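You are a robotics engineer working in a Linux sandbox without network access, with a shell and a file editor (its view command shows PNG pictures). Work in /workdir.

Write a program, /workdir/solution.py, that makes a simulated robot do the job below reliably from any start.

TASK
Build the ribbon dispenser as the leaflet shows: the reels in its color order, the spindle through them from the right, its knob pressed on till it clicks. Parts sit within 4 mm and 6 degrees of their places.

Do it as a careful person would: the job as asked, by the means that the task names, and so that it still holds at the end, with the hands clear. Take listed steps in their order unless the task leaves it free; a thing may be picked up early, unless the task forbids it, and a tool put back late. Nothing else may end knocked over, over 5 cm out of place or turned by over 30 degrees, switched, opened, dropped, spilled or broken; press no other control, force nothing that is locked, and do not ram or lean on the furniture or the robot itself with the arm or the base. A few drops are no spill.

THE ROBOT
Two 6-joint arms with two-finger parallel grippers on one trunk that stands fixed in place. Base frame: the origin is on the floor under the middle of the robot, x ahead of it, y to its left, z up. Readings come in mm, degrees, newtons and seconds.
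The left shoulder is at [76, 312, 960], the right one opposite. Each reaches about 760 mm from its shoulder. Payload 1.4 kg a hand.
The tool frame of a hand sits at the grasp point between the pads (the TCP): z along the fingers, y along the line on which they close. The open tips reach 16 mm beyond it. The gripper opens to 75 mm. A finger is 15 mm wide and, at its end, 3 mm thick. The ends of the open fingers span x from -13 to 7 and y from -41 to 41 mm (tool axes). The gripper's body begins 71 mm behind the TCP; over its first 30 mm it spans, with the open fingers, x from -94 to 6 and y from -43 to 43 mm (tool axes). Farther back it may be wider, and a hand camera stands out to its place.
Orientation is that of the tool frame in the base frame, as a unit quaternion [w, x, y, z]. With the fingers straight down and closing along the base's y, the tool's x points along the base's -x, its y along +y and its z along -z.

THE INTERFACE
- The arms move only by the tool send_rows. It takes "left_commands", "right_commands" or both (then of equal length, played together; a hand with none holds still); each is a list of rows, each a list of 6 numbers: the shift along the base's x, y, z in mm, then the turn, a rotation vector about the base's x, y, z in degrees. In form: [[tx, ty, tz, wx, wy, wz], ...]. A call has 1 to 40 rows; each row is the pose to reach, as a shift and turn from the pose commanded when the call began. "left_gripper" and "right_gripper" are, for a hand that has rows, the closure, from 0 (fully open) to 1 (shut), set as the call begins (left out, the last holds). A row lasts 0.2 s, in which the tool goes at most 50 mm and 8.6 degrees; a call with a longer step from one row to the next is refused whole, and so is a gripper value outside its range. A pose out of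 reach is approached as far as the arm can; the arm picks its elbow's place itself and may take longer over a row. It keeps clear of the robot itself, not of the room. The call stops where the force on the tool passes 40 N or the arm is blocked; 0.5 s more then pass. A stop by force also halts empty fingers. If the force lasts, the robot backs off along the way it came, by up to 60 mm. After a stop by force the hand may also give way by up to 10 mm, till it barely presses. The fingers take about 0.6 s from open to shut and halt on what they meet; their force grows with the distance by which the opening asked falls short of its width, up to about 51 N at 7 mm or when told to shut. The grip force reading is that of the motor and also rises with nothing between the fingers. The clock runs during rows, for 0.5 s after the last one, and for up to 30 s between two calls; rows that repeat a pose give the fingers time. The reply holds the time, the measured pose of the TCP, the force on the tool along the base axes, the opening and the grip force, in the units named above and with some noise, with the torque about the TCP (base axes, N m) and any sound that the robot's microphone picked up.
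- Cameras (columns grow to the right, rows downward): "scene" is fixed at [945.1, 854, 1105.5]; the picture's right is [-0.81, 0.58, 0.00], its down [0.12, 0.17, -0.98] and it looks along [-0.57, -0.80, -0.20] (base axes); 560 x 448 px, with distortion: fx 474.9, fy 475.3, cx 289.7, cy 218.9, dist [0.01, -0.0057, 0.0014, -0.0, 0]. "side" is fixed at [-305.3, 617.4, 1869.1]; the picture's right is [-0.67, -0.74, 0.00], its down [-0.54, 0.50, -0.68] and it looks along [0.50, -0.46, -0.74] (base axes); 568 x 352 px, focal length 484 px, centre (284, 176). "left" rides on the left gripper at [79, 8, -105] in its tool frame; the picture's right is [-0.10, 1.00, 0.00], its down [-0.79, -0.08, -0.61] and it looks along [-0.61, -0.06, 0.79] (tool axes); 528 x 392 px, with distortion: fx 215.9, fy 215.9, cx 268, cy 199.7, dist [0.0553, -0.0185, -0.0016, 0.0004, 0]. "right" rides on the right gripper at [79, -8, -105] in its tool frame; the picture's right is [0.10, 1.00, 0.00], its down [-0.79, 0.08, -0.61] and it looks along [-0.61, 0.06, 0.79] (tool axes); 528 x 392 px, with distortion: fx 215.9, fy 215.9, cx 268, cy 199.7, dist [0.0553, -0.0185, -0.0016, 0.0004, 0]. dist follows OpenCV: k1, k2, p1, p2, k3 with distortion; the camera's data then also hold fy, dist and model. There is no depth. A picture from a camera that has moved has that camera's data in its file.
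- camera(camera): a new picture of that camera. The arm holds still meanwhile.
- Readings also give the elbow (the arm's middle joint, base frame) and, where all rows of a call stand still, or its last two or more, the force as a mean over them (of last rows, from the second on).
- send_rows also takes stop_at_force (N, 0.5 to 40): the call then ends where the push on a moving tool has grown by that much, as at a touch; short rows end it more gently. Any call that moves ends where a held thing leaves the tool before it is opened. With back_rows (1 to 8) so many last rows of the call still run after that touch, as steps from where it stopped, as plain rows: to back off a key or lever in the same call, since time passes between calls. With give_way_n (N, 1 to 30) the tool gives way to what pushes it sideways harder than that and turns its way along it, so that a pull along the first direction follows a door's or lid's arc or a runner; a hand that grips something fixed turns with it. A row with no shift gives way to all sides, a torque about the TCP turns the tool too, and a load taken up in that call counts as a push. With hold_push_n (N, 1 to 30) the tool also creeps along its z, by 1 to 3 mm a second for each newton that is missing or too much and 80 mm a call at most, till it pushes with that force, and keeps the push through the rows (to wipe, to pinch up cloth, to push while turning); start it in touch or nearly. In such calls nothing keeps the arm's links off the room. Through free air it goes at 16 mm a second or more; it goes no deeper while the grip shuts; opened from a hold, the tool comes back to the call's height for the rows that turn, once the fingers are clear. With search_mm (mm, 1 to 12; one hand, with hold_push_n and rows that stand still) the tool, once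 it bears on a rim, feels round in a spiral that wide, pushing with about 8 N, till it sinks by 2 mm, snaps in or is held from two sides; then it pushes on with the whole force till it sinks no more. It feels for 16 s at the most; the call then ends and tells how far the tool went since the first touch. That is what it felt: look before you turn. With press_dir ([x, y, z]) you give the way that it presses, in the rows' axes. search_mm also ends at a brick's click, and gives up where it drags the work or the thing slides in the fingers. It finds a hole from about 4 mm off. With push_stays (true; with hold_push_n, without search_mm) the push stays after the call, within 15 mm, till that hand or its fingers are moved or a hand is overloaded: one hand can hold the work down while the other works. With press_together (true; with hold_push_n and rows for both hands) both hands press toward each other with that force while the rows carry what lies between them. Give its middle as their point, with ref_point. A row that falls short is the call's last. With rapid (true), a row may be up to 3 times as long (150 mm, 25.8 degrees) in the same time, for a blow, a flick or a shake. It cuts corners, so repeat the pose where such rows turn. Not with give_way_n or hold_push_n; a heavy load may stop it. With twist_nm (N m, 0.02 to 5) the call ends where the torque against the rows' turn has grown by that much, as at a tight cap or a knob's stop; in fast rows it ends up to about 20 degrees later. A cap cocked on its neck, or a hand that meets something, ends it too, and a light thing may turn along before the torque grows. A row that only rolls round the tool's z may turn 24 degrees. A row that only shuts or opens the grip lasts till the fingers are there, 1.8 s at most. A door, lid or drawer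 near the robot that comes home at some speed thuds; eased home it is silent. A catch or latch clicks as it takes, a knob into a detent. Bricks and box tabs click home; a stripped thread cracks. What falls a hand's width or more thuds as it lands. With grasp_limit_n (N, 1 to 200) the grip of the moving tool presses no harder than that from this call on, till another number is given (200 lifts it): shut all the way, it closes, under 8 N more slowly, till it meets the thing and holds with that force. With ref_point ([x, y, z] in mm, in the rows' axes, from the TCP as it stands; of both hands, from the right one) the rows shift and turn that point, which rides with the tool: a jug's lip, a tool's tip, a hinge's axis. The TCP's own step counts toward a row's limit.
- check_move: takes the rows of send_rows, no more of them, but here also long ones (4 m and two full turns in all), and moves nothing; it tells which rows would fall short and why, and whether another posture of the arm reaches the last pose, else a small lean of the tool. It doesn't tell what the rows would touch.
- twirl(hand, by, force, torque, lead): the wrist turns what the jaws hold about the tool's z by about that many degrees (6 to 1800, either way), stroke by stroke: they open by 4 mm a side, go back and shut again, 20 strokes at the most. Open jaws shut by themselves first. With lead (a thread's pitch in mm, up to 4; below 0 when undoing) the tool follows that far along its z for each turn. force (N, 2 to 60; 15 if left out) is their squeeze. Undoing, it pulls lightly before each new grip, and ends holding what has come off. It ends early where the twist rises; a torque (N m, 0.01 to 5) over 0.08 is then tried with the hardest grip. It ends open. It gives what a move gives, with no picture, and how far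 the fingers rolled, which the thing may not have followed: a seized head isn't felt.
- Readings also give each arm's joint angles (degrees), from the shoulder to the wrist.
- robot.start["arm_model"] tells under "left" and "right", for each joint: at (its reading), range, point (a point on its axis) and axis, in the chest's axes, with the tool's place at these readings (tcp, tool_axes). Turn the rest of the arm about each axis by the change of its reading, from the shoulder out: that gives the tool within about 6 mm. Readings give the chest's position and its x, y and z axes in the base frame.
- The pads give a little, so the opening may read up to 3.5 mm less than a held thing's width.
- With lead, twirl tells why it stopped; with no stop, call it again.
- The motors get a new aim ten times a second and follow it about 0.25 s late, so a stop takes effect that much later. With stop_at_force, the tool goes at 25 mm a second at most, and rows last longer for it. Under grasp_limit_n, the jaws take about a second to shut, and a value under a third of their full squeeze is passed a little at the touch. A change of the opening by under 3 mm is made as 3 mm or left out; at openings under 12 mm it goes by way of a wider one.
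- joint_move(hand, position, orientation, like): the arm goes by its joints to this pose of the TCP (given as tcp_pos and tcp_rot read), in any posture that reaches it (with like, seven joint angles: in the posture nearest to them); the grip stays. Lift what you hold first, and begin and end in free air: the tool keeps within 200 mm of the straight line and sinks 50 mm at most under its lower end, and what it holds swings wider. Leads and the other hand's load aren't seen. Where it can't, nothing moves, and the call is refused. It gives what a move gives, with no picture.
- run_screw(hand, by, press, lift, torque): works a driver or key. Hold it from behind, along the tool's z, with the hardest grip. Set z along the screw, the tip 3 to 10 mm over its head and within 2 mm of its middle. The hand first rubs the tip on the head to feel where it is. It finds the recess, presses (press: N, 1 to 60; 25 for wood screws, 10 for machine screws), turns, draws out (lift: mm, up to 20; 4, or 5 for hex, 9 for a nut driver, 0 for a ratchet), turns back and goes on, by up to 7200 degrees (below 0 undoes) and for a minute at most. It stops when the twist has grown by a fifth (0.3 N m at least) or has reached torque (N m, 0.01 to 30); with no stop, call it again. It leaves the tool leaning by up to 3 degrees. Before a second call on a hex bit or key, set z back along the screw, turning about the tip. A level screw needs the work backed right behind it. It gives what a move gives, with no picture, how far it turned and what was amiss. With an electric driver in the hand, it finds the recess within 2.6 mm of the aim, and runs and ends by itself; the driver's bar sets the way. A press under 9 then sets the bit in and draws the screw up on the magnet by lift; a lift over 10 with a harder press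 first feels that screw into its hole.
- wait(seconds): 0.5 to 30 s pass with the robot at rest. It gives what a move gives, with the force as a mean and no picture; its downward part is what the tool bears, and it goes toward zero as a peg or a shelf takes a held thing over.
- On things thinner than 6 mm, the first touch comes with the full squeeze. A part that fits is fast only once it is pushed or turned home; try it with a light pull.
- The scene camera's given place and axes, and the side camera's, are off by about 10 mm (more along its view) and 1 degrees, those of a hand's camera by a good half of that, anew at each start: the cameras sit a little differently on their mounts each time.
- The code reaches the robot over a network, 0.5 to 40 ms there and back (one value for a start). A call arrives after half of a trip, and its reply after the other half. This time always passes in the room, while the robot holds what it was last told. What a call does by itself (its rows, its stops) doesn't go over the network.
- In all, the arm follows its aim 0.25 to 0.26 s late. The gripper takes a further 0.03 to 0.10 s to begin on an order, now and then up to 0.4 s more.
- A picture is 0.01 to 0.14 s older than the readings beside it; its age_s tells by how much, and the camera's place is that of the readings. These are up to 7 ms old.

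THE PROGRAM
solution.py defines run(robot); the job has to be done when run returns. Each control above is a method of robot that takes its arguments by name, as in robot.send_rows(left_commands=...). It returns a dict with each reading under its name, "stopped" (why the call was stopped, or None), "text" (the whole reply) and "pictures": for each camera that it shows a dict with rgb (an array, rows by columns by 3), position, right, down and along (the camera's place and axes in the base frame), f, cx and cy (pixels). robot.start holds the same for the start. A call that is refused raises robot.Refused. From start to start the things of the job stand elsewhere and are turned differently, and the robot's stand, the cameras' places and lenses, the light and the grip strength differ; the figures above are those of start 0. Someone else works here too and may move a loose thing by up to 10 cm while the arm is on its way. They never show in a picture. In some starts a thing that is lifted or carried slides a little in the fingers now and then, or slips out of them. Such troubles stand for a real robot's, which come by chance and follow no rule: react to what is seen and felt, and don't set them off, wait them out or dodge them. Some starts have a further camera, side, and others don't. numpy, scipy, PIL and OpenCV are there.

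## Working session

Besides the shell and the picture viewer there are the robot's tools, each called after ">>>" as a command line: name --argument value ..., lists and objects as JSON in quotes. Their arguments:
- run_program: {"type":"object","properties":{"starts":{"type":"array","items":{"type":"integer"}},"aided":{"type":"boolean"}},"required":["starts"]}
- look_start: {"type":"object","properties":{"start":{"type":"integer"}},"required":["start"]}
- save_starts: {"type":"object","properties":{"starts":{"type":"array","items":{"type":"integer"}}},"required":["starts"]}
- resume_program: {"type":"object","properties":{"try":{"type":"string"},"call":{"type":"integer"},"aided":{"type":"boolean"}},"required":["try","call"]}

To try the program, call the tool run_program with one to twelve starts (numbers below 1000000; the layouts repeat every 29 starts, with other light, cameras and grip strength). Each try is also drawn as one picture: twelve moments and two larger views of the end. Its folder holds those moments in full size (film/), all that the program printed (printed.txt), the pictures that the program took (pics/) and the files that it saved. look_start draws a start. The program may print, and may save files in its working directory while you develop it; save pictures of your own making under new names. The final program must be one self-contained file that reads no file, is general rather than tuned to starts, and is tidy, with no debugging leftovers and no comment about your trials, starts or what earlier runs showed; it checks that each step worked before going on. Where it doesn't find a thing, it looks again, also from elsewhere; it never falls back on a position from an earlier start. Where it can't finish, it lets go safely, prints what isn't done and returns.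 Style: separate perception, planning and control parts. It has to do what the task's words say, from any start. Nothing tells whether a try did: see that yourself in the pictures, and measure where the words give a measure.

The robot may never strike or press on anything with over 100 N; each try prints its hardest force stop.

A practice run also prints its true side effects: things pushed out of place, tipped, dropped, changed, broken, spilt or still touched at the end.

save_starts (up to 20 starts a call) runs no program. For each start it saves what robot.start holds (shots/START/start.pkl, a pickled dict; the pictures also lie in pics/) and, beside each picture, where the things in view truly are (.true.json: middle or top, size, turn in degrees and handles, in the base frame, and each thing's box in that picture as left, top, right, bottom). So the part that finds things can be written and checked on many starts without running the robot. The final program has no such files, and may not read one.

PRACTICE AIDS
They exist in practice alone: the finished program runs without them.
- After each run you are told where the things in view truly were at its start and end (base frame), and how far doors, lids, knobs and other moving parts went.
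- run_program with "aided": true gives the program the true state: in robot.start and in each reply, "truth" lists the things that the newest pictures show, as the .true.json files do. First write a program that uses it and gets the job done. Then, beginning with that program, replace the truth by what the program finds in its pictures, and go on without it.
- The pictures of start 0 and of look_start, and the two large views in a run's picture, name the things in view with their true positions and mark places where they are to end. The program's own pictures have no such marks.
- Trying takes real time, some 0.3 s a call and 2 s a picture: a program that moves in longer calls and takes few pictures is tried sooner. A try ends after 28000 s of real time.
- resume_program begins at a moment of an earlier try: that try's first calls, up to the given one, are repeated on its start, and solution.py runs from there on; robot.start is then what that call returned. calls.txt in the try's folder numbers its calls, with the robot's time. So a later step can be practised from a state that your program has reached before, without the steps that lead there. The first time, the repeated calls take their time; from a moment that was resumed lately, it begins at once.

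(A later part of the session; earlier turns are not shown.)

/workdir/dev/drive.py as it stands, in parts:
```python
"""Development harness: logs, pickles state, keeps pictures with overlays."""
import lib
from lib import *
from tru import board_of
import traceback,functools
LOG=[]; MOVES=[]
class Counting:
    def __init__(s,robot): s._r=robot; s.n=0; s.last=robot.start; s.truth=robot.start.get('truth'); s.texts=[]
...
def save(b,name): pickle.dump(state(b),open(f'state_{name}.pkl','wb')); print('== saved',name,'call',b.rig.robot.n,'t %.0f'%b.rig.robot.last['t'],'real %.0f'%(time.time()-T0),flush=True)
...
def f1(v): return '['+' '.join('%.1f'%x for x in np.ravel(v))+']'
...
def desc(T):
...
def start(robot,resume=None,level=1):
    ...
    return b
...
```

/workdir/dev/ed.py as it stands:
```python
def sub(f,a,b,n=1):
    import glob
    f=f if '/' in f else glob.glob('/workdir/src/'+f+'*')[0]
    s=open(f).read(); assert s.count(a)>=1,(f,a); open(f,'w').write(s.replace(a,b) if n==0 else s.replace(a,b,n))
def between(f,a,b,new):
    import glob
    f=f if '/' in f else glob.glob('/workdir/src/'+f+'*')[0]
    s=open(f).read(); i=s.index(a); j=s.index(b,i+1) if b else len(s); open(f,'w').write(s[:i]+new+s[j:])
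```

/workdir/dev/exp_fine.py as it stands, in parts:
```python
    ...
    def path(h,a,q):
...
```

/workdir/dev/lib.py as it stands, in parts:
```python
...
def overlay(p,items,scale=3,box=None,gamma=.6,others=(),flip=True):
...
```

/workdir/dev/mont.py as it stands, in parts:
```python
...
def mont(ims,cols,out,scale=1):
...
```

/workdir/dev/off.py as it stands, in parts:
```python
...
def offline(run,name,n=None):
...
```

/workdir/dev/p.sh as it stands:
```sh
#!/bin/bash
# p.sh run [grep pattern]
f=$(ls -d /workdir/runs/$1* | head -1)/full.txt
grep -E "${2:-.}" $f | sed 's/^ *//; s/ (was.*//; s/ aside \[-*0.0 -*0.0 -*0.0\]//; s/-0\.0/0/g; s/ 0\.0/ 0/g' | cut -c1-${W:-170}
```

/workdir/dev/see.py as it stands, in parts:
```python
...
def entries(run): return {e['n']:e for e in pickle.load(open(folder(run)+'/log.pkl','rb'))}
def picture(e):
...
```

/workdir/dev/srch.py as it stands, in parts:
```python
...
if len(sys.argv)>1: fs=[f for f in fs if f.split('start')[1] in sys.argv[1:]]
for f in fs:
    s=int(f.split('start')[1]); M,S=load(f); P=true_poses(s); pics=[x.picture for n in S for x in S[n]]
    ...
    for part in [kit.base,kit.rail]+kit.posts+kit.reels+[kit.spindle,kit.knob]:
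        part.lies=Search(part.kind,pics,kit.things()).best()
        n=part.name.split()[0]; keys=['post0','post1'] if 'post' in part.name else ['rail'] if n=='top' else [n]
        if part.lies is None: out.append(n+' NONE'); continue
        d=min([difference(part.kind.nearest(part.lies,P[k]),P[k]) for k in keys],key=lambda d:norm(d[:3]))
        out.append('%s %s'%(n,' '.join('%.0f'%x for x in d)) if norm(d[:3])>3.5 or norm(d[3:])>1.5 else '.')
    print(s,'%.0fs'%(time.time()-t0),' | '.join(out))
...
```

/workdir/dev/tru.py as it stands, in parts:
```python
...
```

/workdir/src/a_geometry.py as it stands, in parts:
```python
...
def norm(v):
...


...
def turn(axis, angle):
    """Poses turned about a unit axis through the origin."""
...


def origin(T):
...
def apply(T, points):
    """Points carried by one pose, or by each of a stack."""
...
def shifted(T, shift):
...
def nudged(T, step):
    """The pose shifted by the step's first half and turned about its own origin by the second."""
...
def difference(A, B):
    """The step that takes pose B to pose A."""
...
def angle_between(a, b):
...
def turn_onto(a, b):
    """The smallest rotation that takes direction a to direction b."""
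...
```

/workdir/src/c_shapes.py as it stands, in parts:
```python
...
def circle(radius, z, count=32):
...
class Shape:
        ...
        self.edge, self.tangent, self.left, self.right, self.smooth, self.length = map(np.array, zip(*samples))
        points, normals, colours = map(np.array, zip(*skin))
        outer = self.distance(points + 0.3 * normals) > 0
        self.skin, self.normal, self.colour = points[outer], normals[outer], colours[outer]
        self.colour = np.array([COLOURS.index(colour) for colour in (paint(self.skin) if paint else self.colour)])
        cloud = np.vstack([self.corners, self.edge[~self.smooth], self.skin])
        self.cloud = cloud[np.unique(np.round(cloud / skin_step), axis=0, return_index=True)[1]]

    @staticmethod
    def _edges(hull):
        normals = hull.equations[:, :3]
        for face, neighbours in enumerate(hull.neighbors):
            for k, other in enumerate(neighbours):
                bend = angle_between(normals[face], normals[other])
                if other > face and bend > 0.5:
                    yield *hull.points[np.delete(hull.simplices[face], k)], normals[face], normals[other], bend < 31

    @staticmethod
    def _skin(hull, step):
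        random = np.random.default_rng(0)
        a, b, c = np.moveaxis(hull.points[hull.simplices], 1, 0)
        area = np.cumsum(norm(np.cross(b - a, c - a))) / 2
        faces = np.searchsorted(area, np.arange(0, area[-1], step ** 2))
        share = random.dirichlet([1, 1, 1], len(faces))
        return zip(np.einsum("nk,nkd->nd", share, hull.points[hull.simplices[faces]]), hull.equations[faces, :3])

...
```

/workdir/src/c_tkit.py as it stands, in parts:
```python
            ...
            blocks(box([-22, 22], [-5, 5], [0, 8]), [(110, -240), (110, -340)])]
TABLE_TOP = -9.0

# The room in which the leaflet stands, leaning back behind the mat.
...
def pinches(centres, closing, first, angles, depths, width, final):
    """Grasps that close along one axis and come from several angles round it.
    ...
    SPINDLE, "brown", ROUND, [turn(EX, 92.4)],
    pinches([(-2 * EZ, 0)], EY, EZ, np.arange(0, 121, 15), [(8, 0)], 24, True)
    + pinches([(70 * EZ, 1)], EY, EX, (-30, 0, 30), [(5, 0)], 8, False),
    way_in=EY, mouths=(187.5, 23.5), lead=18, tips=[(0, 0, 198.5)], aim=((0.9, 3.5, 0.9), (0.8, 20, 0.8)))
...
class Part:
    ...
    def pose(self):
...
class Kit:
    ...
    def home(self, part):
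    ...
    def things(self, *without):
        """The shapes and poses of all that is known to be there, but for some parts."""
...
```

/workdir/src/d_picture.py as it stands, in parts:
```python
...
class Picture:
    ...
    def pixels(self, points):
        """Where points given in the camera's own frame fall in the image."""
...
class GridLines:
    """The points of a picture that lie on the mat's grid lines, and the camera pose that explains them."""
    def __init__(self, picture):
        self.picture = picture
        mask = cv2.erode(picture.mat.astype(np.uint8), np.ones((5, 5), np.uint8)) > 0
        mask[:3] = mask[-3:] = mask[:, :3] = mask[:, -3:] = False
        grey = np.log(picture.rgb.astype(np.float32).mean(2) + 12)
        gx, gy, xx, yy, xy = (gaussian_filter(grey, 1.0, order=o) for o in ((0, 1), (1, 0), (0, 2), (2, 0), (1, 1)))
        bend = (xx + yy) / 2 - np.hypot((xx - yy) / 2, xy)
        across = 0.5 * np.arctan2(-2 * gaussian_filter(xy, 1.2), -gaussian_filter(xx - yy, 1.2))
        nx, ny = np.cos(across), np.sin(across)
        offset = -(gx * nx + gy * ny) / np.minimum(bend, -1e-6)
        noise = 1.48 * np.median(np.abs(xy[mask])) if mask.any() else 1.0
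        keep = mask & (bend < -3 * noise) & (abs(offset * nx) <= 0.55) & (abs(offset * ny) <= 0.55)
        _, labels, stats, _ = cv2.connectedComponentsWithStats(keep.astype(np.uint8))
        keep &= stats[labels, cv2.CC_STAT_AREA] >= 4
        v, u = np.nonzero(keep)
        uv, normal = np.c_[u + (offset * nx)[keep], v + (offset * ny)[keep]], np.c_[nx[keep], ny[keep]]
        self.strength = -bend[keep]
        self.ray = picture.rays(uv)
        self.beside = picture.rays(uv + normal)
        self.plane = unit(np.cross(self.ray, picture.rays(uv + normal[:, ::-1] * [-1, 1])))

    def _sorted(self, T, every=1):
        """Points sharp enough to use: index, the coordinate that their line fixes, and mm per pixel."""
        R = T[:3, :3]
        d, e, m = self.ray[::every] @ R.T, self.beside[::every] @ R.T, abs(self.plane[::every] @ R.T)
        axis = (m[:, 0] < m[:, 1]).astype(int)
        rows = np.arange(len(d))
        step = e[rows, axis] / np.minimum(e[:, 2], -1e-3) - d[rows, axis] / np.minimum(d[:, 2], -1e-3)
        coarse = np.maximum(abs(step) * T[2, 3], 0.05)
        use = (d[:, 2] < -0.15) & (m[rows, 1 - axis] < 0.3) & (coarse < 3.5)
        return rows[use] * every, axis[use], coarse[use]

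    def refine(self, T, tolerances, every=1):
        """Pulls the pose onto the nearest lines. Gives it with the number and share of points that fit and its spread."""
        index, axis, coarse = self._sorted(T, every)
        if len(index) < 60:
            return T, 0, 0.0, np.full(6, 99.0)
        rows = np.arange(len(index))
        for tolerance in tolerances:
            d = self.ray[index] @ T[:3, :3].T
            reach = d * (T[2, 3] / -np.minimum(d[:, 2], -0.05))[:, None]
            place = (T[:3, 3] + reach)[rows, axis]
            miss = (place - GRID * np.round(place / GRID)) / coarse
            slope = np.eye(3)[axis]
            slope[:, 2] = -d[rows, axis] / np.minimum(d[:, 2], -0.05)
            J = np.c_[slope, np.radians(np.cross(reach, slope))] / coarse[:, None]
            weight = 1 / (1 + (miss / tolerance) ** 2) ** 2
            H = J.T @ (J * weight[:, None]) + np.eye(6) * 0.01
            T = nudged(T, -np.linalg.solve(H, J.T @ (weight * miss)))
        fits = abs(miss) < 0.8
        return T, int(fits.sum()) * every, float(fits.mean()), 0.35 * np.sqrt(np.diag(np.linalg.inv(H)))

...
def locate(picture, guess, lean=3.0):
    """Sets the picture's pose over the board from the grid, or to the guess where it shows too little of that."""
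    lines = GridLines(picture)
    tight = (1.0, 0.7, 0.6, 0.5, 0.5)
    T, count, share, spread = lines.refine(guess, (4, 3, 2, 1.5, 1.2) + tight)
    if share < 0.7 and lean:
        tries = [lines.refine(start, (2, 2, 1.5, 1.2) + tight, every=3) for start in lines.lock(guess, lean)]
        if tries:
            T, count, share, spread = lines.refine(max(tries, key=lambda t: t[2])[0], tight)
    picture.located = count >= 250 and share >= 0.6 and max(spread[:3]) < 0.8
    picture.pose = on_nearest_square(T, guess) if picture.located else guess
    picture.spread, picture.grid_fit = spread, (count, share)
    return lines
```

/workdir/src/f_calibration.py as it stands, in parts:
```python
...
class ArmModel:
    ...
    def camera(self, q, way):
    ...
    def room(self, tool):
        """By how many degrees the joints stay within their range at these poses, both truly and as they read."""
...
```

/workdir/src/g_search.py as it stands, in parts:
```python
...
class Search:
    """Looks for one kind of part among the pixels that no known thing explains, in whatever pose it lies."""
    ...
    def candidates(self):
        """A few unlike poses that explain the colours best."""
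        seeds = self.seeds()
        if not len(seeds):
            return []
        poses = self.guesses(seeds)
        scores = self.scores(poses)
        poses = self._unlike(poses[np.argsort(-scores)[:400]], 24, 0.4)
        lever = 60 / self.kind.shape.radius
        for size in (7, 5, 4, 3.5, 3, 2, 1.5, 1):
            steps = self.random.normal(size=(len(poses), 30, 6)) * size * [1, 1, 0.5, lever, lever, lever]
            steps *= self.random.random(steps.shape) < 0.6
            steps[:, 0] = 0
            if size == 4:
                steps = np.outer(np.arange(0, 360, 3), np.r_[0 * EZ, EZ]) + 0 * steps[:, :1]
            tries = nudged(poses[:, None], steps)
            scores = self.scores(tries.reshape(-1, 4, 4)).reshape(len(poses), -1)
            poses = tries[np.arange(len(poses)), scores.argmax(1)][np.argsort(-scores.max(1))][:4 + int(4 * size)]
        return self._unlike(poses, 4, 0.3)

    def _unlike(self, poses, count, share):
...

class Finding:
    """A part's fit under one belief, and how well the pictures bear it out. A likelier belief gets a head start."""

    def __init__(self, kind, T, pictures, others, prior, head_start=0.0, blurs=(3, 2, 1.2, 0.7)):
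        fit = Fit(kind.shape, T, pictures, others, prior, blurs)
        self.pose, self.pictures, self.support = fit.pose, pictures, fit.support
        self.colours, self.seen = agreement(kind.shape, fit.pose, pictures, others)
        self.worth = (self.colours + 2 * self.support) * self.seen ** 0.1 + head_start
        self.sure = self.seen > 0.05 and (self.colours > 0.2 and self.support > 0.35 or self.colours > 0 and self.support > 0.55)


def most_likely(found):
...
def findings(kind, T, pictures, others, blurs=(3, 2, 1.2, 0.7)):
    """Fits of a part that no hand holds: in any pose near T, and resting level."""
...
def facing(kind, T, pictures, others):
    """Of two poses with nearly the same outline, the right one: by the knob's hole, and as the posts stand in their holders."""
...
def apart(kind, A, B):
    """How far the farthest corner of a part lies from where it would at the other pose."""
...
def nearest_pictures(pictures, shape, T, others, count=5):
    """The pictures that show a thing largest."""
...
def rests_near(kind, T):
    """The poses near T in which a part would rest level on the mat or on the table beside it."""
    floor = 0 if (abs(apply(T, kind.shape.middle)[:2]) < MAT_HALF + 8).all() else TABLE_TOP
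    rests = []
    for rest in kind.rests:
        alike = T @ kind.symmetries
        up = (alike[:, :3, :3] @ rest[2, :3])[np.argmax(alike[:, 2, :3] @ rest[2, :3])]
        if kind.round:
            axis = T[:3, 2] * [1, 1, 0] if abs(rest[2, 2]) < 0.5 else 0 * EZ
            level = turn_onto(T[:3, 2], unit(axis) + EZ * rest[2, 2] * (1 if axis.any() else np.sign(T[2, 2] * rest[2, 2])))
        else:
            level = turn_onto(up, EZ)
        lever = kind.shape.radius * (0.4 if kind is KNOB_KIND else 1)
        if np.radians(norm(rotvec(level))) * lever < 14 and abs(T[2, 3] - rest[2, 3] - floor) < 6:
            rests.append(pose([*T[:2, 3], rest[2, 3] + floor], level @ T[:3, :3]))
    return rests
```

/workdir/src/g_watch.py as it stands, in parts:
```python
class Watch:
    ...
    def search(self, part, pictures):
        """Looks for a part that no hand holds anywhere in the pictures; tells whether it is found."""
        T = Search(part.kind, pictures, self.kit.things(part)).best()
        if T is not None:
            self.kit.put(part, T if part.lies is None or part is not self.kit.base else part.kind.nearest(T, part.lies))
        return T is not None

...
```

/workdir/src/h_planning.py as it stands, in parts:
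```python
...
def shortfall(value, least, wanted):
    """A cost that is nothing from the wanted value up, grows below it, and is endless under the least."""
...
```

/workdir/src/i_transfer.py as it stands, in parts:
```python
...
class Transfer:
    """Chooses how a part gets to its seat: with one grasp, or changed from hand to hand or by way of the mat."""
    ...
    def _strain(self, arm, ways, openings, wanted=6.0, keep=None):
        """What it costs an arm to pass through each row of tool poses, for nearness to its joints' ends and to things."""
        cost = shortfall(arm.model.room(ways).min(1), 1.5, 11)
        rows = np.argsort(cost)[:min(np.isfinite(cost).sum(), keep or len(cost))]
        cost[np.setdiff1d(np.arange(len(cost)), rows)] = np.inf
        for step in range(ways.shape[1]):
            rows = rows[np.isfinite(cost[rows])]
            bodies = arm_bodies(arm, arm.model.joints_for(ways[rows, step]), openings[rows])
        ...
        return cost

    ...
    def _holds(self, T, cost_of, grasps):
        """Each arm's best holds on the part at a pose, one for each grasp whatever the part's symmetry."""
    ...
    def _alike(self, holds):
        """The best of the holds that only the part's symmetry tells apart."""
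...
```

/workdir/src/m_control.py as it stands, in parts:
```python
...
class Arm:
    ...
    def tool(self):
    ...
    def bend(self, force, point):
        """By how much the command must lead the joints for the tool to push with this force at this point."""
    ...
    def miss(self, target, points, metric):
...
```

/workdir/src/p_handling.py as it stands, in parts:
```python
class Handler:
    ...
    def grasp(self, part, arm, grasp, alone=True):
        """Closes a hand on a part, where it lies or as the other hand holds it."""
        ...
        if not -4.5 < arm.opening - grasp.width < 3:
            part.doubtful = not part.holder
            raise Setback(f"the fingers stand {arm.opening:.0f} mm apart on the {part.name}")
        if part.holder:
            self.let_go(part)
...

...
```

```bash
cd /workdir; python3 - <<'E'
import sys; sys.path.insert(0,'dev')
from ed import *
between('g_search','        poses = self._unlike(poses[np.argsort(-scores)[:400]]','class Finding','''        poses = self._varied(poses[np.argsort(-scores)[:900]], 32, 0.4)
        lever = 60 / self.kind.shape.radius
        for size in (7, 5, 4, 3.5, 3, 2, 1.5, 1):
            steps = self.random.normal(size=(len(poses), 30, 6)) * size * [1, 1, 0.5, lever, lever, lever]
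            steps *= self.random.random(steps.shape) < 0.6
            steps[:, 0] = 0
            if size == 4:
                steps = np.outer(np.arange(0, 360, 3), np.r_[0 * EZ, EZ]) + 0 * steps[:, :1]
            tries = nudged(poses[:, None], steps)
            scores = self.scores(tries.reshape(-1, 4, 4)).reshape(len(poses), -1)
            poses = self._varied(tries[np.arange(len(poses)), scores.argmax(1)][np.argsort(-scores.max(1))], 10 + int(3 * size), 0.05)
        return self._varied(poses, 10, 0.3)

    def _varied(self, poses, count, share):
        """The first of some poses that differ by a share of the part's size; no one place may take many of them."""
        shape, kept = self.kind.shape, []
        most = count // 2 if shape.radius > 50 else count // 5
        for T in poses:
            near = [other for other in kept if norm(apply(other, shape.middle) - apply(T, shape.middle)) < 2.5 * min(shape.radius, 40)]
            if len(kept) < count and len(near) < most and all(apart(self.kind, T, other) > share * min(shape.radius, 40) for other in near):
                kept.append(T)
        return np.array(kept)

    def best(self, last_seen=None):
        """The pose that colours and edges both bear out best, or None."""
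        found = []
        for T in list(self.candidates()) + ([] if last_seen is None else [last_seen]):
            pictures = nearest_pictures(self.pictures, self.kind.shape, T, self.known)
            found += findings(self.kind, T, pictures, self.known) if pictures else []
        if not found:
            return None
        best = most_likely(found)
        starts = [best.pose @ pose(step) for step in np.vstack([np.eye(3), -np.eye(3)]) * 5]
        for T in starts + [best.pose @ turn(axis, 90) for axis in (EX, EY, -EX) if self.kind is KNOB_KIND]:
            found += findings(self.kind, T, best.pictures, self.known, (2, 1.2, 0.7))
        best = most_likely(found)
        if not best.sure or best.support < 0.42:
            return None
        T = facing(self.kind, best.pose, self.pictures, self.known)
        return most_likely(findings(self.kind, T, best.pictures, self.known, (1.2, 0.7))).pose


''')
sub('g_watch','.things(part)).best()','.things(part)).best(part.lies)')
sub('p_handling','''> 9:
''','''> 9:
            part.doubtful = not part.holder
''')
sub('/workdir/dev/srch.py',"part.lies=Search(part.kind,pics,kit.things()).best()","SUP.clear(); part.lies=Search(part.kind,pics,kit.things()).best()")
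sub('/workdir/dev/srch.py',"for f in fs:","import lib\nSUP=[]\n_m=lib.most_likely\ndef ml(f): b=_m(f); SUP.append(b.support); return b\nlib.most_likely=ml\nfor f in fs:")
sub('/workdir/dev/srch.py',"else '.')","else '.'); out[-1]+='(%.2f)'%SUP[-1]")
sub('/workdir/dev/srch.py',"n+' NONE'","n+' NONE(%.2f)'%(SUP or [0])[-1]")
E
cat > dev/k3.py <<'E'
from off import *
E=entries('024'); b=offline('024','7'); kit=b.kit
for ns in((407,410),(413,),(415,418),(449,452),(464,),(470,),(476,478)):
    P=[picture(E[n]) for n in ns]; t=time.time(); T=Search(KNOB_KIND,P,kit.things(kit.knob)).best(); print(ns,None if T is None else (f1(origin(T)),f1(T[:3,2])),'%.1fs'%(time.time()-t))
E
python3 dev/k3.py & python3 dev/srch.py; wait
```

```text
(407, 410) ('[-137.1 -232.9 10.0]', '[-0.0 0.0 1.0]') 1.3s
(413,) ('[-137.2 -233.0 10.0]', '[-0.0 0.0 1.0]') 1.0s
(415, 418) ('[-137.1 -233.0 10.0]', '[-0.0 0.0 1.0]') 1.4s
(449, 452) ('[-136.9 -233.1 10.0]', '[-0.0 0.0 1.0]') 1.3s
(464,) None 0.7s
(470,) None 0.9s
(476, 478) None 0.8s
0 26s .(0.77) | top -1 -2 -2 0 14 0(0.73) | .(0.75) | .(0.74) | .(0.78) | .(0.82) | .(0.79) | .(0.74) | .(0.84) | .(0.57) | .(0.67)
13 29s .(0.78) | top -1 1 0 -3 -22 0(0.79) | .(0.72) | .(0.77) | .(0.78) | .(0.81) | .(0.79) | .(0.79) | .(0.85) | .(0.55) | .(0.66)
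15 25s .(0.81) | top 0 -1 -1 -4 -0 -0(0.79) | .(0.73) | .(0.70) | .(0.84) | .(0.81) | .(0.83) | .(0.78) | .(0.84) | .(0.65) | knob -0 1 -3 -13 -89 0(0.57)
23 23s .(0.71) | top -1 -0 -0 1 5 0(0.69) | .(0.73) | .(0.67) | .(0.80) | .(0.73) | .(0.80) | .(0.76) | .(0.83) | spindle -0 -1 -1 -2 -0 0(0.58) | .(0.73)
24 26s .(0.82) | top NONE(0.17) | .(0.73) | .(0.73) | .(0.84) | .(0.82) | .(0.83) | .(0.78) | .(0.82) | spindle 0 -1 -2 -2 0 -2(0.60) | .(0.77)
3 20s .(0.78) | .(0.83) | .(0.72) | .(0.71) | .(0.83) | .(0.76) | .(0.82) | .(0.78) | .(0.83) | .(0.65) | knob NONE(0.36)
8 27s .(0.81) | .(0.76) | .(0.77) | .(0.76) | .(0.84) | .(0.83) | .(0.84) | .(0.78) | .(0.84) | spindle 0 -1 -1 -3 0 -1(0.64) | .(0.72)
9 26s .(0.80) | top -1 0 -1 1 10 -0(0.77) | .(0.76) | .(0.78) | .(0.83) | .(0.81) | .(0.82) | .(0.72) | .(0.82) | spindle -1 -0 -2 1 -0 1(0.55) | .(0.69)
```

```bash
cd /workdir; python3 - <<'E'
import sys; sys.path.insert(0,'dev')
from ed import *
sub('g_search','''    rests = []
    for rest in kind.rests:''','''    rests = []
    if kind is SPINDLE_KIND and abs(origin(T) - origin(SPINDLE_ON_RESTS))[[0, 2]].max() < 6 and abs(T[1, 2]) > 0.99:
        return [pose([*T[:2, 3], SPINDLE_ON_RESTS[2, 3]], turn_onto(T[:3, 2], T[:3, 2] * [1, 1, 0]) @ T[:3, :3])]
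    for rest in kind.rests:''')
sub('c_tkit','TABLE_TOP = -9.0\n','SPINDLE_ON_RESTS = shifted(ACROSS, [-105.5, -99.3, 16])\nTABLE_TOP = -9.0\n')
E
cat > dev/k3.py <<'E'
from off import *
b=offline('024','6'); kit=b.kit; sp=kit.spindle; print(sp.lies); sp.lies=SPINDLE_ON_RESTS
tr=Transfer(b.planner,sp)
for nm,H in(('take',tr._holds(sp.lies,tr._take_cost,sp.kind.grasps)),('seat',tr._holds(kit.home(sp),tr._seat_cost,sp.kind.grasps))):
    for h in tr._alike(H): print(nm,h.arm.name,h.grasp.width,'ang %.0f'%angle_between(h.grasp.tool[:3,2],EZ),'camz %.1f'%h.grasp.tool[2,0],desc((sp.lies if nm=='take' else kit.home(sp))@h.grasp.tool),'%.1f'%h.cost)
E
python3 dev/k3.py
```

```text
[[  -1.     -0.01    0.   -105.69]
 [   0.      0.1     0.99 -100.66]
 [  -0.01    0.99   -0.1    15.22]
 [   0.      0.      0.      1.  ]]
take left 24 ang 90 camz 1.0 yaw63 tilt0 0.0
take left 24 ang 105 camz 1.0 yaw-90 tilt15 0.0
take left 24 ang 120 camz 0.9 yaw-90 tilt30 0.0
take right 24 ang 60 camz -0.9 yaw90 tilt30 0.0
take right 24 ang 75 camz -1.0 yaw90 tilt15 0.0
take right 24 ang 90 camz -1.0 yaw63 tilt0 0.0
take right 24 ang 105 camz -1.0 yaw-90 tilt15 0.0
take right 24 ang 120 camz -0.9 yaw-90 tilt30 0.0
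take left 8 ang 90 camz 1.0 yaw0 tilt15 1.0
take left 8 ang 120 camz 0.9 yaw-90 tilt30 1.0
take right 8 ang 60 camz -0.9 yaw90 tilt30 1.0
take right 8 ang 90 camz -1.0 yaw0 tilt15 1.0
take right 8 ang 120 camz -0.9 yaw-66 tilt33 2.4
take right 24 ang 60 camz 0.9 yaw90 tilt30 2.6
seat right 24 ang 75 camz 1.0 yaw17 tilt61 0.1
seat right 24 ang 45 camz -0.7 yaw90 tilt45 0.2
seat right 24 ang 60 camz 0.9 yaw34 tilt64 0.4
seat right 24 ang 45 camz 0.7 yaw63 tilt52 0.8
seat right 24 ang 90 camz 1.0 yaw180 tilt15 1.5
```

```bash
cd /workdir; python3 - <<'E'
import sys; sys.path.insert(0,'dev')
from ed import *
sub('c_tkit','''[(8, 0)], 24, True)
    + pinches([(70 * EZ, 1)], EY, EX, (-30, 0, 30), [(5, 0)], 8, False),''','''[(8, 0)], 24, True),''')
E
sed -n 402,404p runs/024_start5/calls.txt; cat > solution.py <<'E'
import sys
sys.path.insert(0,'/workdir/dev')
from drive import *
@guarded
def run(robot):
    b=start(robot,'/workdir/runs/024_start5/state_7.pkl',level=1)
    T=robot.camera(camera='scene')['truth']
    n=sum(t['centre'][2]>795 and abs(t['centre'][0]-455)<3 for t in T if 'centre' in t); print('in place',n)
    if n<7: return
    for k,part in list(enumerate(b.kit.parts))[8:]:
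        b.fit(part); save(b,str(k))
E
```

```text
402 840.5 s camera
403 840.7 s camera
404 848.3 s send_rows
```

>>> resume_program --try "024_start5" --call 403 --aided true

```text
start 5: the program ran to its end; ended at 1088 s after 73 calls; force stops 0; side effects: none; picture: runs/025_start5/film.png
truly, at the start (base frame, mm): dispenser base middle [455.0, 10.0, 771.0], turned -90.0 degrees; end post middle [505.0, 210.0, 799.0], turned -90.0 degrees; end post middle [505.0, 290.0, 799.0], turned -90.0 degrees; ribbon reel middle [403.0, -187.0, 760.0], turned 33.0 degrees; ribbon reel middle [341.0, 388.0, 760.0], turned -65.0 degrees; ribbon reel middle [398.0, -378.0, 760.0], turned 34.0 degrees; ribbon reel middle [299.0, 225.0, 760.0], turned 7.0 degrees; ribbon reel middle [410.0, 260.0, 760.0], turned -122.0 degrees; reel spindle middle [309.0, 5.0, 765.0], turned -180.0 degrees; top rail middle [586.0, -310.0, 758.0], turned -172.0 degrees; spindle knob middle [278.0, -223.0, 759.0], turned -18.0 degrees; ribbon dispenser board middle [415.0, 10.0, 752.0], turned -90.0 degrees
truly, at the end (base frame, mm): dispenser base middle [455.0, 10.0, 771.0], turned -90.0 degrees; end post middle [456.0, -72.0, 805.0], turned -90.0 degrees; end post middle [388.0, 93.0, 784.0], turned -90.0 degrees; ribbon reel middle [455.0, 67.0, 802.0], turned 0.0 degrees; ribbon reel middle [455.0, 39.0, 802.0], turned 0.0 degrees; ribbon reel middle [455.0, 11.0, 802.0], turned 0.0 degrees; ribbon reel middle [455.0, -17.0, 802.0], turned 0.0 degrees; ribbon reel middle [455.0, -46.0, 802.0], turned -180.0 degrees; reel spindle middle [455.0, 5.0, 799.0], turned 35.0 degrees; top rail middle [586.0, -309.0, 757.0], turned -172.0 degrees; spindle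 knob middle [278.0, -225.0, 759.0], turned -17.0 degrees; ribbon dispenser board middle [415.0, 10.0, 752.0], turned -90.0 degrees
knob: the knob is 191 mm from where it was
knob: no clear way is found for the left arm
knob: the knob is 55 mm from where it was
knob: the knob is 75 mm from where it was
knob: the knob is 44 mm from where it was
knob: no clear way is found for the left arm
lib.GiveUp: the knob is not fitted
calls 475 pictures 14 real 592
seated: ['rig', 'lef', 'red', 'yel', 'blu', 'pin', 'gre', 'spi']
```

```bash
cd /workdir; dev/p.sh 025 | grep -v joints | cut -c1-130 | head -50
```

```text
in place 7
[411] PLAN knob: left w24 yaw-110 tilt45 direct cost 1.6  0.3s
[416] knob moved [-1.7 -3.7 -1.5 -1.2 0.2 0]
[418] knob NOT SURE
[418] knob moved [-32.6 -182.1 -5.5 60.5 -74.4 -53.5]
knob: the knob is 191 mm from where it was
knob: no clear way is found for the left arm
[436] knob moved [34.4 184.8 7.0 54.6 78.8 -60.2]
[436] PLAN knob: left w24 yaw-122 tilt45 direct cost 0.8  0.3s
[441] look left NOT located 1984 0.55
[441] knob NOT SURE
[441] knob moved [-5.4 -35.8 -21.7 41.9 73.6 -18.1]
knob: the knob is 55 mm from where it was
[452] knob moved [5.7 37.0 21.7 -94.3 66.8 -127.3]
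[452] PLAN knob: left w24 yaw-119 tilt45 direct cost 0.8  0.3s
[456] look left NOT located 1864 0.59
[456] knob NOT SURE
[456] knob moved [-2.9 -37.2 -27.4 -143.1 97.3 3.9]
knob: the knob is 75 mm from where it was
[466] knob moved [3.1 36.9 27.4 136.3 -106.8 -4.6]
[466] PLAN knob: left w24 yaw-111 tilt45 direct cost 0.8  0.3s
[470] knob moved [-1.1 -3.5 -2.1 -1.2 0 0]
[472] knob NOT SURE
[472] knob moved [-14.3 16.8 4.1 62.7 -105.5 124.7]
knob: the knob is 44 mm from where it was
knob: no clear way is found for the left arm
b.fit(part); save(b,str(k))
~~~~~^^^^^^
File "/workdir/src/r_building.py", line 59, in fit
raise GiveUp(f"the {part.name} is not fitted")
lib.GiveUp: the knob is not fitted
calls 475 pictures 14 real 592
```

```bash
cd /workdir; cat > dev/k3.py <<'E'
from see import *
E=entries('025'); ims=[]
for n in (416,418,441,456):
    e=E[n]; p=picture(e); T=pose([-137,-233,10]); print(n,f1(origin(p.pose)),f1(origin(e['tool'])),e['fit'],f1(e['spread']),f1(e['q']))
    ims.append(lab(overlay(p,[(KNOB,T)]+p.hands[:2],1),str(n)))
mont(ims,2,'/workdir/view/a.png')
E
python3 dev/k3.py
```

```text
416 [-69.1 -69.4 66.6] [-120.8 -197.0 51.5] (2201, 0.6274230330672748) [0.0 0.0 0.0 0.0 0.0 0.0] [58.1 46.2 89.1 4.5 55.3 -38.7]
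418 [-80.0 -100.0 -0.0] [-116.0 -233.7 3.8] (3329, 1.0) [0.0 0.0 0.0 3.5 3.5 3.5] [61.6 53.9 84.0 0.0 56.8 -34.4]
441 [-39.5 -85.8 58.6] [-117.3 -199.2 41.5] (1984, 0.5521848037851378) [0.0 0.0 0.0 0.0 0.0 0.0] [56.6 53.3 73.3 26.7 47.0 -54.9]
456 [-46.2 -81.1 66.1] [-117.4 -198.8 49.7] (1864, 0.5949569103096074) [0.0 0.0 0.0 0.0 0.0 0.0] [56.8 50.9 75.4 25.4 47.8 -50.6]
```

View /workdir/view/a.png

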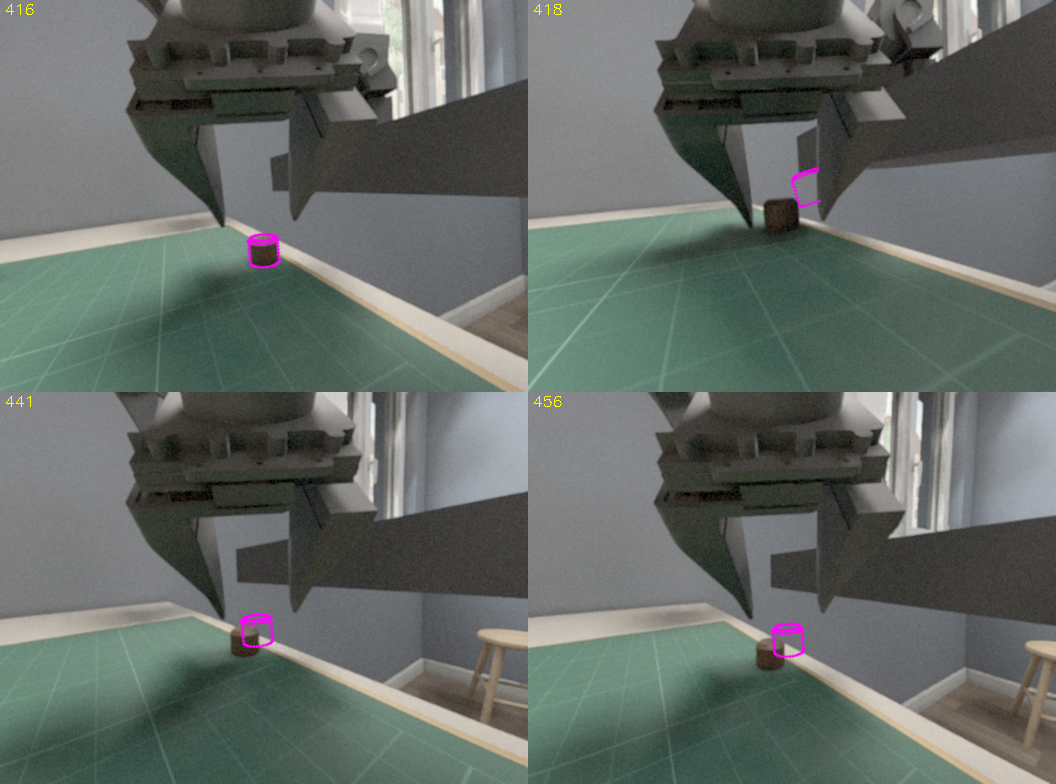

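```bash
cd /workdir; cat > dev/k3.py <<'E'
from see import *
E=entries('025'); ims=[]
for n in (416,456):
    e=E[n]; p=picture(e); L=GridLines(p); T,c,s,_=L.refine(e['pose'],(6,5,4,3,2,1.5,1.2,1,.7,.6,.5,.5)); print(n,f1(difference(T,e['pose'])),c,s)
    index,axis,coarse=L._sorted(T); d=L.ray[index]@T[:3,:3].T; place=(origin(T)+d*(T[2,3]/-d[:,2])[:,None])[np.arange(len(d)),axis]; miss=(place-20*np.round(place/20))/coarse
    uv=p.pixels(L.ray[index]); im=cv2.resize((255*(p.rgb/255.)**.6).astype(np.uint8),None,fx=2,fy=2)
    for u,m in zip(uv,miss): cv2.circle(im,tuple(int(x) for x in u*2+.5),1,(255,255,0) if abs(m)<.8 else (255,0,0) if abs(m)>2.5 else (0,0,255),-1)
    ims.append(im[:400][::-1,::-1]); st=L.strength[index]
    for q in (0,25,50,75): k=st>=np.percentile(st,q); print(q,'%.2f'%(abs(miss[k])<.8).mean(),end='; ')
    print()
mont(ims,1,'/workdir/view/a.png')
E
python3 dev/k3.py
```

```text
416 [-0.0 -0.0 0.0 0.0 -0.0 0.0] 2202 0.6278870829769033
0 0.63; 25 0.71; 50 0.83; 75 0.95; 
456 [14.0 3.2 11.7 2.3 3.2 -1.2] 1850 0.5867427846495401
0 0.60; 25 0.68; 50 0.80; 75 0.95; 
```

View /workdir/view/a.png

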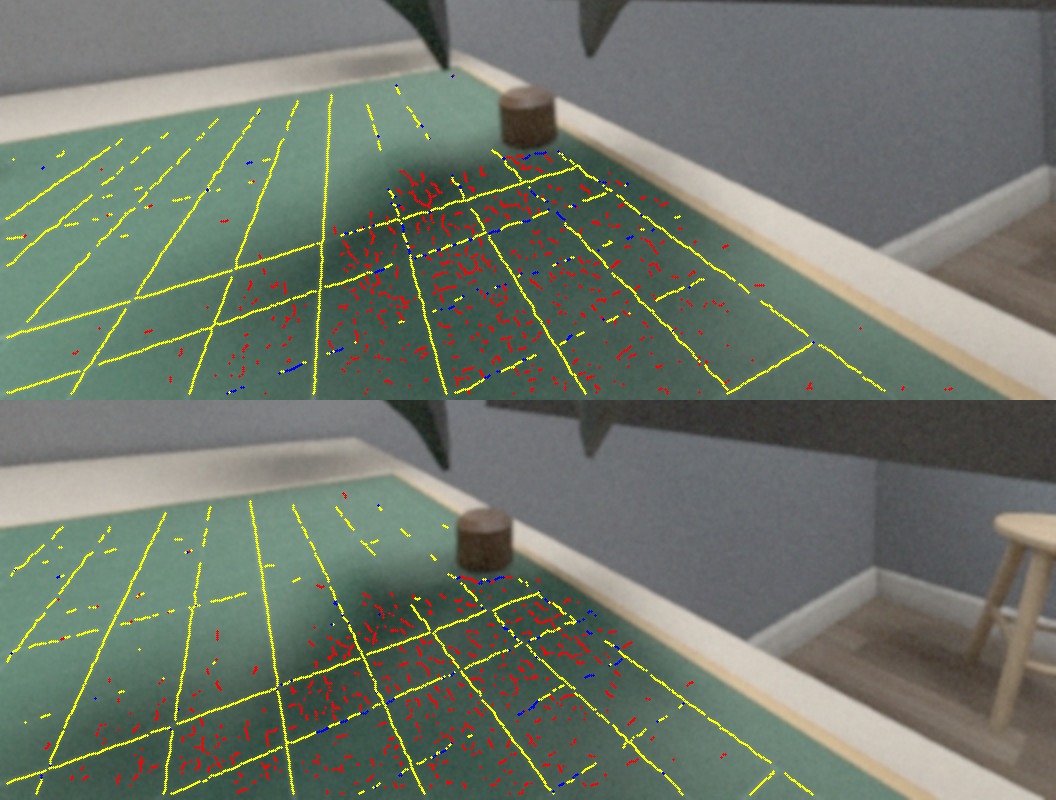

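```bash
cd /workdir; python3 - <<'E'
import sys; sys.path.insert(0,'dev')
from ed import *
sub('d_picture','''        noise = 1.48 * np.median(np.abs(xy[mask])) if mask.any() else 1.0
''','''        noise = self._noise(gaussian_filter(grey, 3.0), abs(xy), mask)
''')
sub('d_picture','''        self.strength = -bend[keep]
''','''        self.strength, self.certainty = -bend[keep], np.clip(-bend[keep] / noise[keep] - 2.5, 0.5, 3)
''')
sub('d_picture','''    def _sorted(self''','''    @staticmethod
    def _noise(light, grain, mask):
        """The grain at each pixel, which is stronger in the shade."""
        if mask.sum() < 500:
            return np.ones_like(light)
        order = np.argsort(light[mask])
        bands = np.split(order, (len(order) * np.array([0.08, 0.2, 0.4, 0.7])).astype(int))
        return 1.48 * np.interp(light, *([np.median(image[mask][band]) for band in bands] for image in (light, grain)))

    def _sorted(self''')
sub('d_picture','float(fits.mean()), 0.35','np.average(fits, weights=self.certainty[index]), 0.35')
sub('d_picture','''        if tries:
''','''        tries = [found for found in tries if found[0][2, 3] > 0.6 * guess[2, 3]]
        if tries:
''')
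sub('d_picture','''    picture.located = count >= 250 and share >= 0.6 and max(spread[:3]) < 0.8
''','''    away = difference(T, guess)
    picture.located = count >= 250 and share >= 0.6 and max(spread[:3]) < 0.8 and abs(away[2]) < 5 * lean and norm(away[3:]) < 1.8 * lean
''')
sub('d_picture','    if share < 0.7 and lean:','    if share < 0.7:')
E
grep -n "locate(" src/*.py dev/cal2.py; cat dev/cal2.py; cat > dev/k3.py <<'E'
from see import *
for r in('021','023','024','025'):
    E=entries(r); S=[]; t=time.time()
    for n,e in list(E.items())[::1 if r in('025',) else 3]:
        p=picture(e); locate(p,nudged(e['pose'],[1.5,-1,1,.4,-.4,.3])); S.append((n,p.located,*p.grid_fit,norm(difference(p.pose,e['pose'])),e['fit'][1]))
    S=np.array(S); print(r,len(S),'min share %.2f med %.2f (was %.2f) count min %d'%(S[:,3].min(),np.median(S[:,3]),np.median(S[:,5]),S[:,2].min()),'%.2fs'%((time.time()-t)/len(S))); print(S[(S[:,1]==0)|(S[:,3]<.75)|(S[:,4]>.6)])
E
python3 dev/k3.py
```

```text
src/d_picture.py:222:def locate(picture, guess, lean=3.0):
src/f_calibration.py:89:                lines = locate(sight.picture, self.camera(sight.q, sight.way), 7.5 if len(grids) < 3 else 3.0)
src/g_watch.py:22:        locate(picture, arm.model.camera(sight.q, sight.way))
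from lib import *
import json
def truth(start):
    T={}
    for f in glob.glob(f'/workdir/shots/{start%29}/pics/*.true.json'):
        for t in json.load(open(f))['things']: T[(t['name'],tuple(t['centre']))]=t
    return list(T.values())
def load(folder,verbose=False):
    D,_=pickle.load(open(folder+'/survey.pkl','rb'))
    M={n:ArmModel(s) for n,s in SIDES.items()}; S={n:[Sight(d['q'],d['way'],Picture(d['data'])) for d in D if d['name']==n] for n in M}
    t0=time.time(); costs=[M[n].calibrate(S[n]) for n in M]; sh=agree_on_squares(list(M.values()),costs)
    for n,s,c in zip(M,sh,costs):
        M[n].shift_board(s)
        for x in S[n]:
            x.picture.pose=shifted(x.picture.pose,s) if x.picture.located else M[n].camera(x.q,x.way)
            x.picture.hands=hand_shapes(x.picture.pose@inverse(M[n].mount),75,False)
        res=np.array([difference(x.picture.pose,M[n].camera(x.q,x.way)) for x in S[n]])
        if verbose: print(n,sum(x.picture.located for x in S[n]),'chest',apply(M[n].stand,[0,0,960]),'own',SQUARES[c.argmin(1)]*20-s[:2],'margin',np.diff(np.sort(c,1)[:,:2]).ravel(),'res',abs(res).max(0),'minshare %.2f'%min(x.picture.grid_fit[1] for x in S[n]))
    if verbose: print('   time %.1f'%(time.time()-t0))
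    return M,S
if __name__=='__main__':
    for f in sorted(glob.glob('/workdir/runs/014_*')):
        s=int(f.split('start')[1]); b=[t for t in truth(s) if t['name']=='dispenser base'][0]; print(s,'expected',40-b['centre'][0],-b['centre'][1],b['yaw']+90)
        M,S=load(f,True); pickle.dump(({n:(M[n].first_stand,M[n].values) for n in M},[(n,x.q,x.picture.pose,x.picture.located) for n in M for x in S[n]]),open(f+'/cal.pkl','wb'))
    print(M['left'].values,M['right'].values)
021 26 min share 0.79 med 0.93 (was 0.86) count min 597 0.05s
[[ 164.      1.   2464.      0.79    1.05    0.53]]
023 35 min share 0.79 med 0.92 (was 0.86) count min 639 0.05s
[]
024 44 min share 0.84 med 0.93 (was 0.87) count min 636 0.05s
[]
025 14 min share 0.81 med 0.94 (was 0.87) count min 759 0.06s
[[ 418.      1.   2743.      1.      0.64    1.  ]
 [ 441.      1.   2130.      0.81    9.83    0.55]
 [ 456.      1.   1949.      0.82   14.12    0.59]
 [ 472.      1.   3559.      1.      0.64    1.  ]]
```

```bash
cd /workdir; python3 dev/cal2.py 2>&1 | grep -v -E "time|^ ?\[" | cut -c1-150 | awk 'NR%3!=1' | cut -c1-12,60-150; python3 - <<'E'
import sys; sys.path.insert(0,'dev')
from ed import *
sub('i_transfer','''        cost = shortfall(arm.model.room(ways).min(1), 1.5, 11)
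''','''        cost = shortfall(arm.model.room(ways).min(1), 1.5, 11) + shortfall(origin(ways[:, 0] @ arm.model.mount)[:, 2], 10, 60)
''')
E
cat > solution.py <<'E'
import sys
sys.path.insert(0,'/workdir/dev')
from drive import *
@guarded
def run(robot):
    b=start(robot,'/workdir/runs/015_start5/state_survey.pkl',level=1)
    b.kit.knob.doubtful=b.kit.rail.doubtful=True
    for p,q in zip(b.kit.parts,Kit().parts): p.seat=q.seat
    b.kit.spindle.lies=SPINDLE_ON_RESTS
    for k,part in enumerate(b.kit.parts):
        if part not in b.kit.reels: b.fit(part); save(b,str(k))
E
```

```text
left 9 chest158.55   7.11] res [0.48 0.43 0.7  0.07 0.18 0.09] minshare 0.96
right 9 ches[144.76  10.81] res [0.26 0.62 0.66 0.08 0.13 0.14] minshare 0.89
left 9 chest133.27   7.1 ] res [0.51 0.55 0.74 0.18 0.13 0.1 ] minshare 0.95
right 9 ches[115.74  27.74] res [0.36 0.33 0.72 0.03 0.07 0.1 ] minshare 0.94
left 9 chest192.36   9.93] res [0.33 0.64 0.45 0.1  0.05 0.16] minshare 0.96
right 9 ches[186.32  10.66] res [0.25 0.28 0.46 0.13 0.05 0.09] minshare 0.95
left 9 chest132.24   9.11] res [0.35 0.65 0.56 0.11 0.09 0.13] minshare 0.97
right 9 ches[146.98  15.06] res [0.26 0.49 0.5  0.09 0.1  0.11] minshare 0.94
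left 9 chest89.58  2.36] res [0.68 0.99 0.65 0.11 0.1  0.14] minshare 0.93
right 9 ches[123.37  58.05] res [0.17 0.32 0.43 0.04 0.08 0.1 ] minshare 0.96
left 9 chest132.23  31.83] res [0.43 0.7  0.46 0.09 0.06 0.15] minshare 0.97
right 9 ches[114.92   3.11] res [0.37 0.49 0.62 0.09 0.1  0.09] minshare 0.93
left 9 chest93.94  7.67] res [0.22 0.77 0.85 0.08 0.08 0.13] minshare 0.95
right 9 ches[85.38 35.63] res [0.36 0.36 0.4  0.04 0.07 0.06] minshare 0.93
left 9 chest151.54   2.58] res [0.46 0.58 0.72 0.15 0.13 0.08] minshare 0.94
right 9 ches[156.03  49.48] res [0.2  0.35 0.28 0.06 0.08 0.09] minshare 0.93
```

>>> resume_program --try "015_start5" --call 40 --aided true

```text
start 5: the program ran to its end; ended at 597 s after 272 calls; force stops 0; side effects: ribbon knob is still touched; ribbon post is still touched; picture: runs/026_start5/film.png
truly, at the start (base frame, mm): dispenser base middle [455.0, 10.0, 771.0], turned -90.0 degrees; end post middle [505.0, 210.0, 799.0], turned -90.0 degrees; end post middle [505.0, 290.0, 799.0], turned -90.0 degrees; ribbon reel middle [403.0, -187.0, 760.0], turned 33.0 degrees; ribbon reel middle [341.0, 388.0, 760.0], turned -65.0 degrees; ribbon reel middle [398.0, -378.0, 760.0], turned 34.0 degrees; ribbon reel middle [299.0, 225.0, 760.0], turned 7.0 degrees; ribbon reel middle [410.0, 260.0, 760.0], turned -122.0 degrees; reel spindle middle [309.0, 5.0, 765.0], turned -180.0 degrees; top rail middle [586.0, -310.0, 758.0], turned -172.0 degrees; spindle knob middle [278.0, -223.0, 759.0], turned -18.0 degrees; ribbon dispenser board middle [415.0, 10.0, 752.0], turned -90.0 degrees
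truly, at the end (base frame, mm): dispenser base middle [453.0, 42.0, 771.0], turned -91.0 degrees; end post middle [460.0, -11.0, 1038.0], turned -83.0 degrees; end post middle [442.0, 89.0, 946.0], turned -80.0 degrees; ribbon reel middle [403.0, -187.0, 760.0], turned 33.0 degrees; ribbon reel middle [341.0, 388.0, 760.0], turned -65.0 degrees; ribbon reel middle [398.0, -378.0, 760.0], turned 34.0 degrees; ribbon reel middle [299.0, 225.0, 760.0], turned 7.0 degrees; ribbon reel middle [410.0, 260.0, 760.0], turned -122.0 degrees; reel spindle middle [453.0, 24.0, 1002.0], turned 65.0 degrees; top rail middle [586.0, -309.0, 757.0], turned -172.0 degrees; spindle knob middle [439.0, 99.0, 934.0], turned 161.0 degrees; ribbon dispenser board middle [415.0, 10.0, 752.0], turned -90.0 degrees; ribbon dispenser leaflet middle [735.0, 37.0, 873.0], turned -97.0 degrees
knob: the spindle is 31 mm from where it was
knob: the spindle is 9 mm from where it was
knob: the knob does not click
knob: the knob is 10 mm from where it was
knob: no way is found for the knob
knob: no way is found for the knob
lib.GiveUp: the knob is not fitted
calls 312 pictures 54 real 511
seated: ['rig', 'lef']
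```

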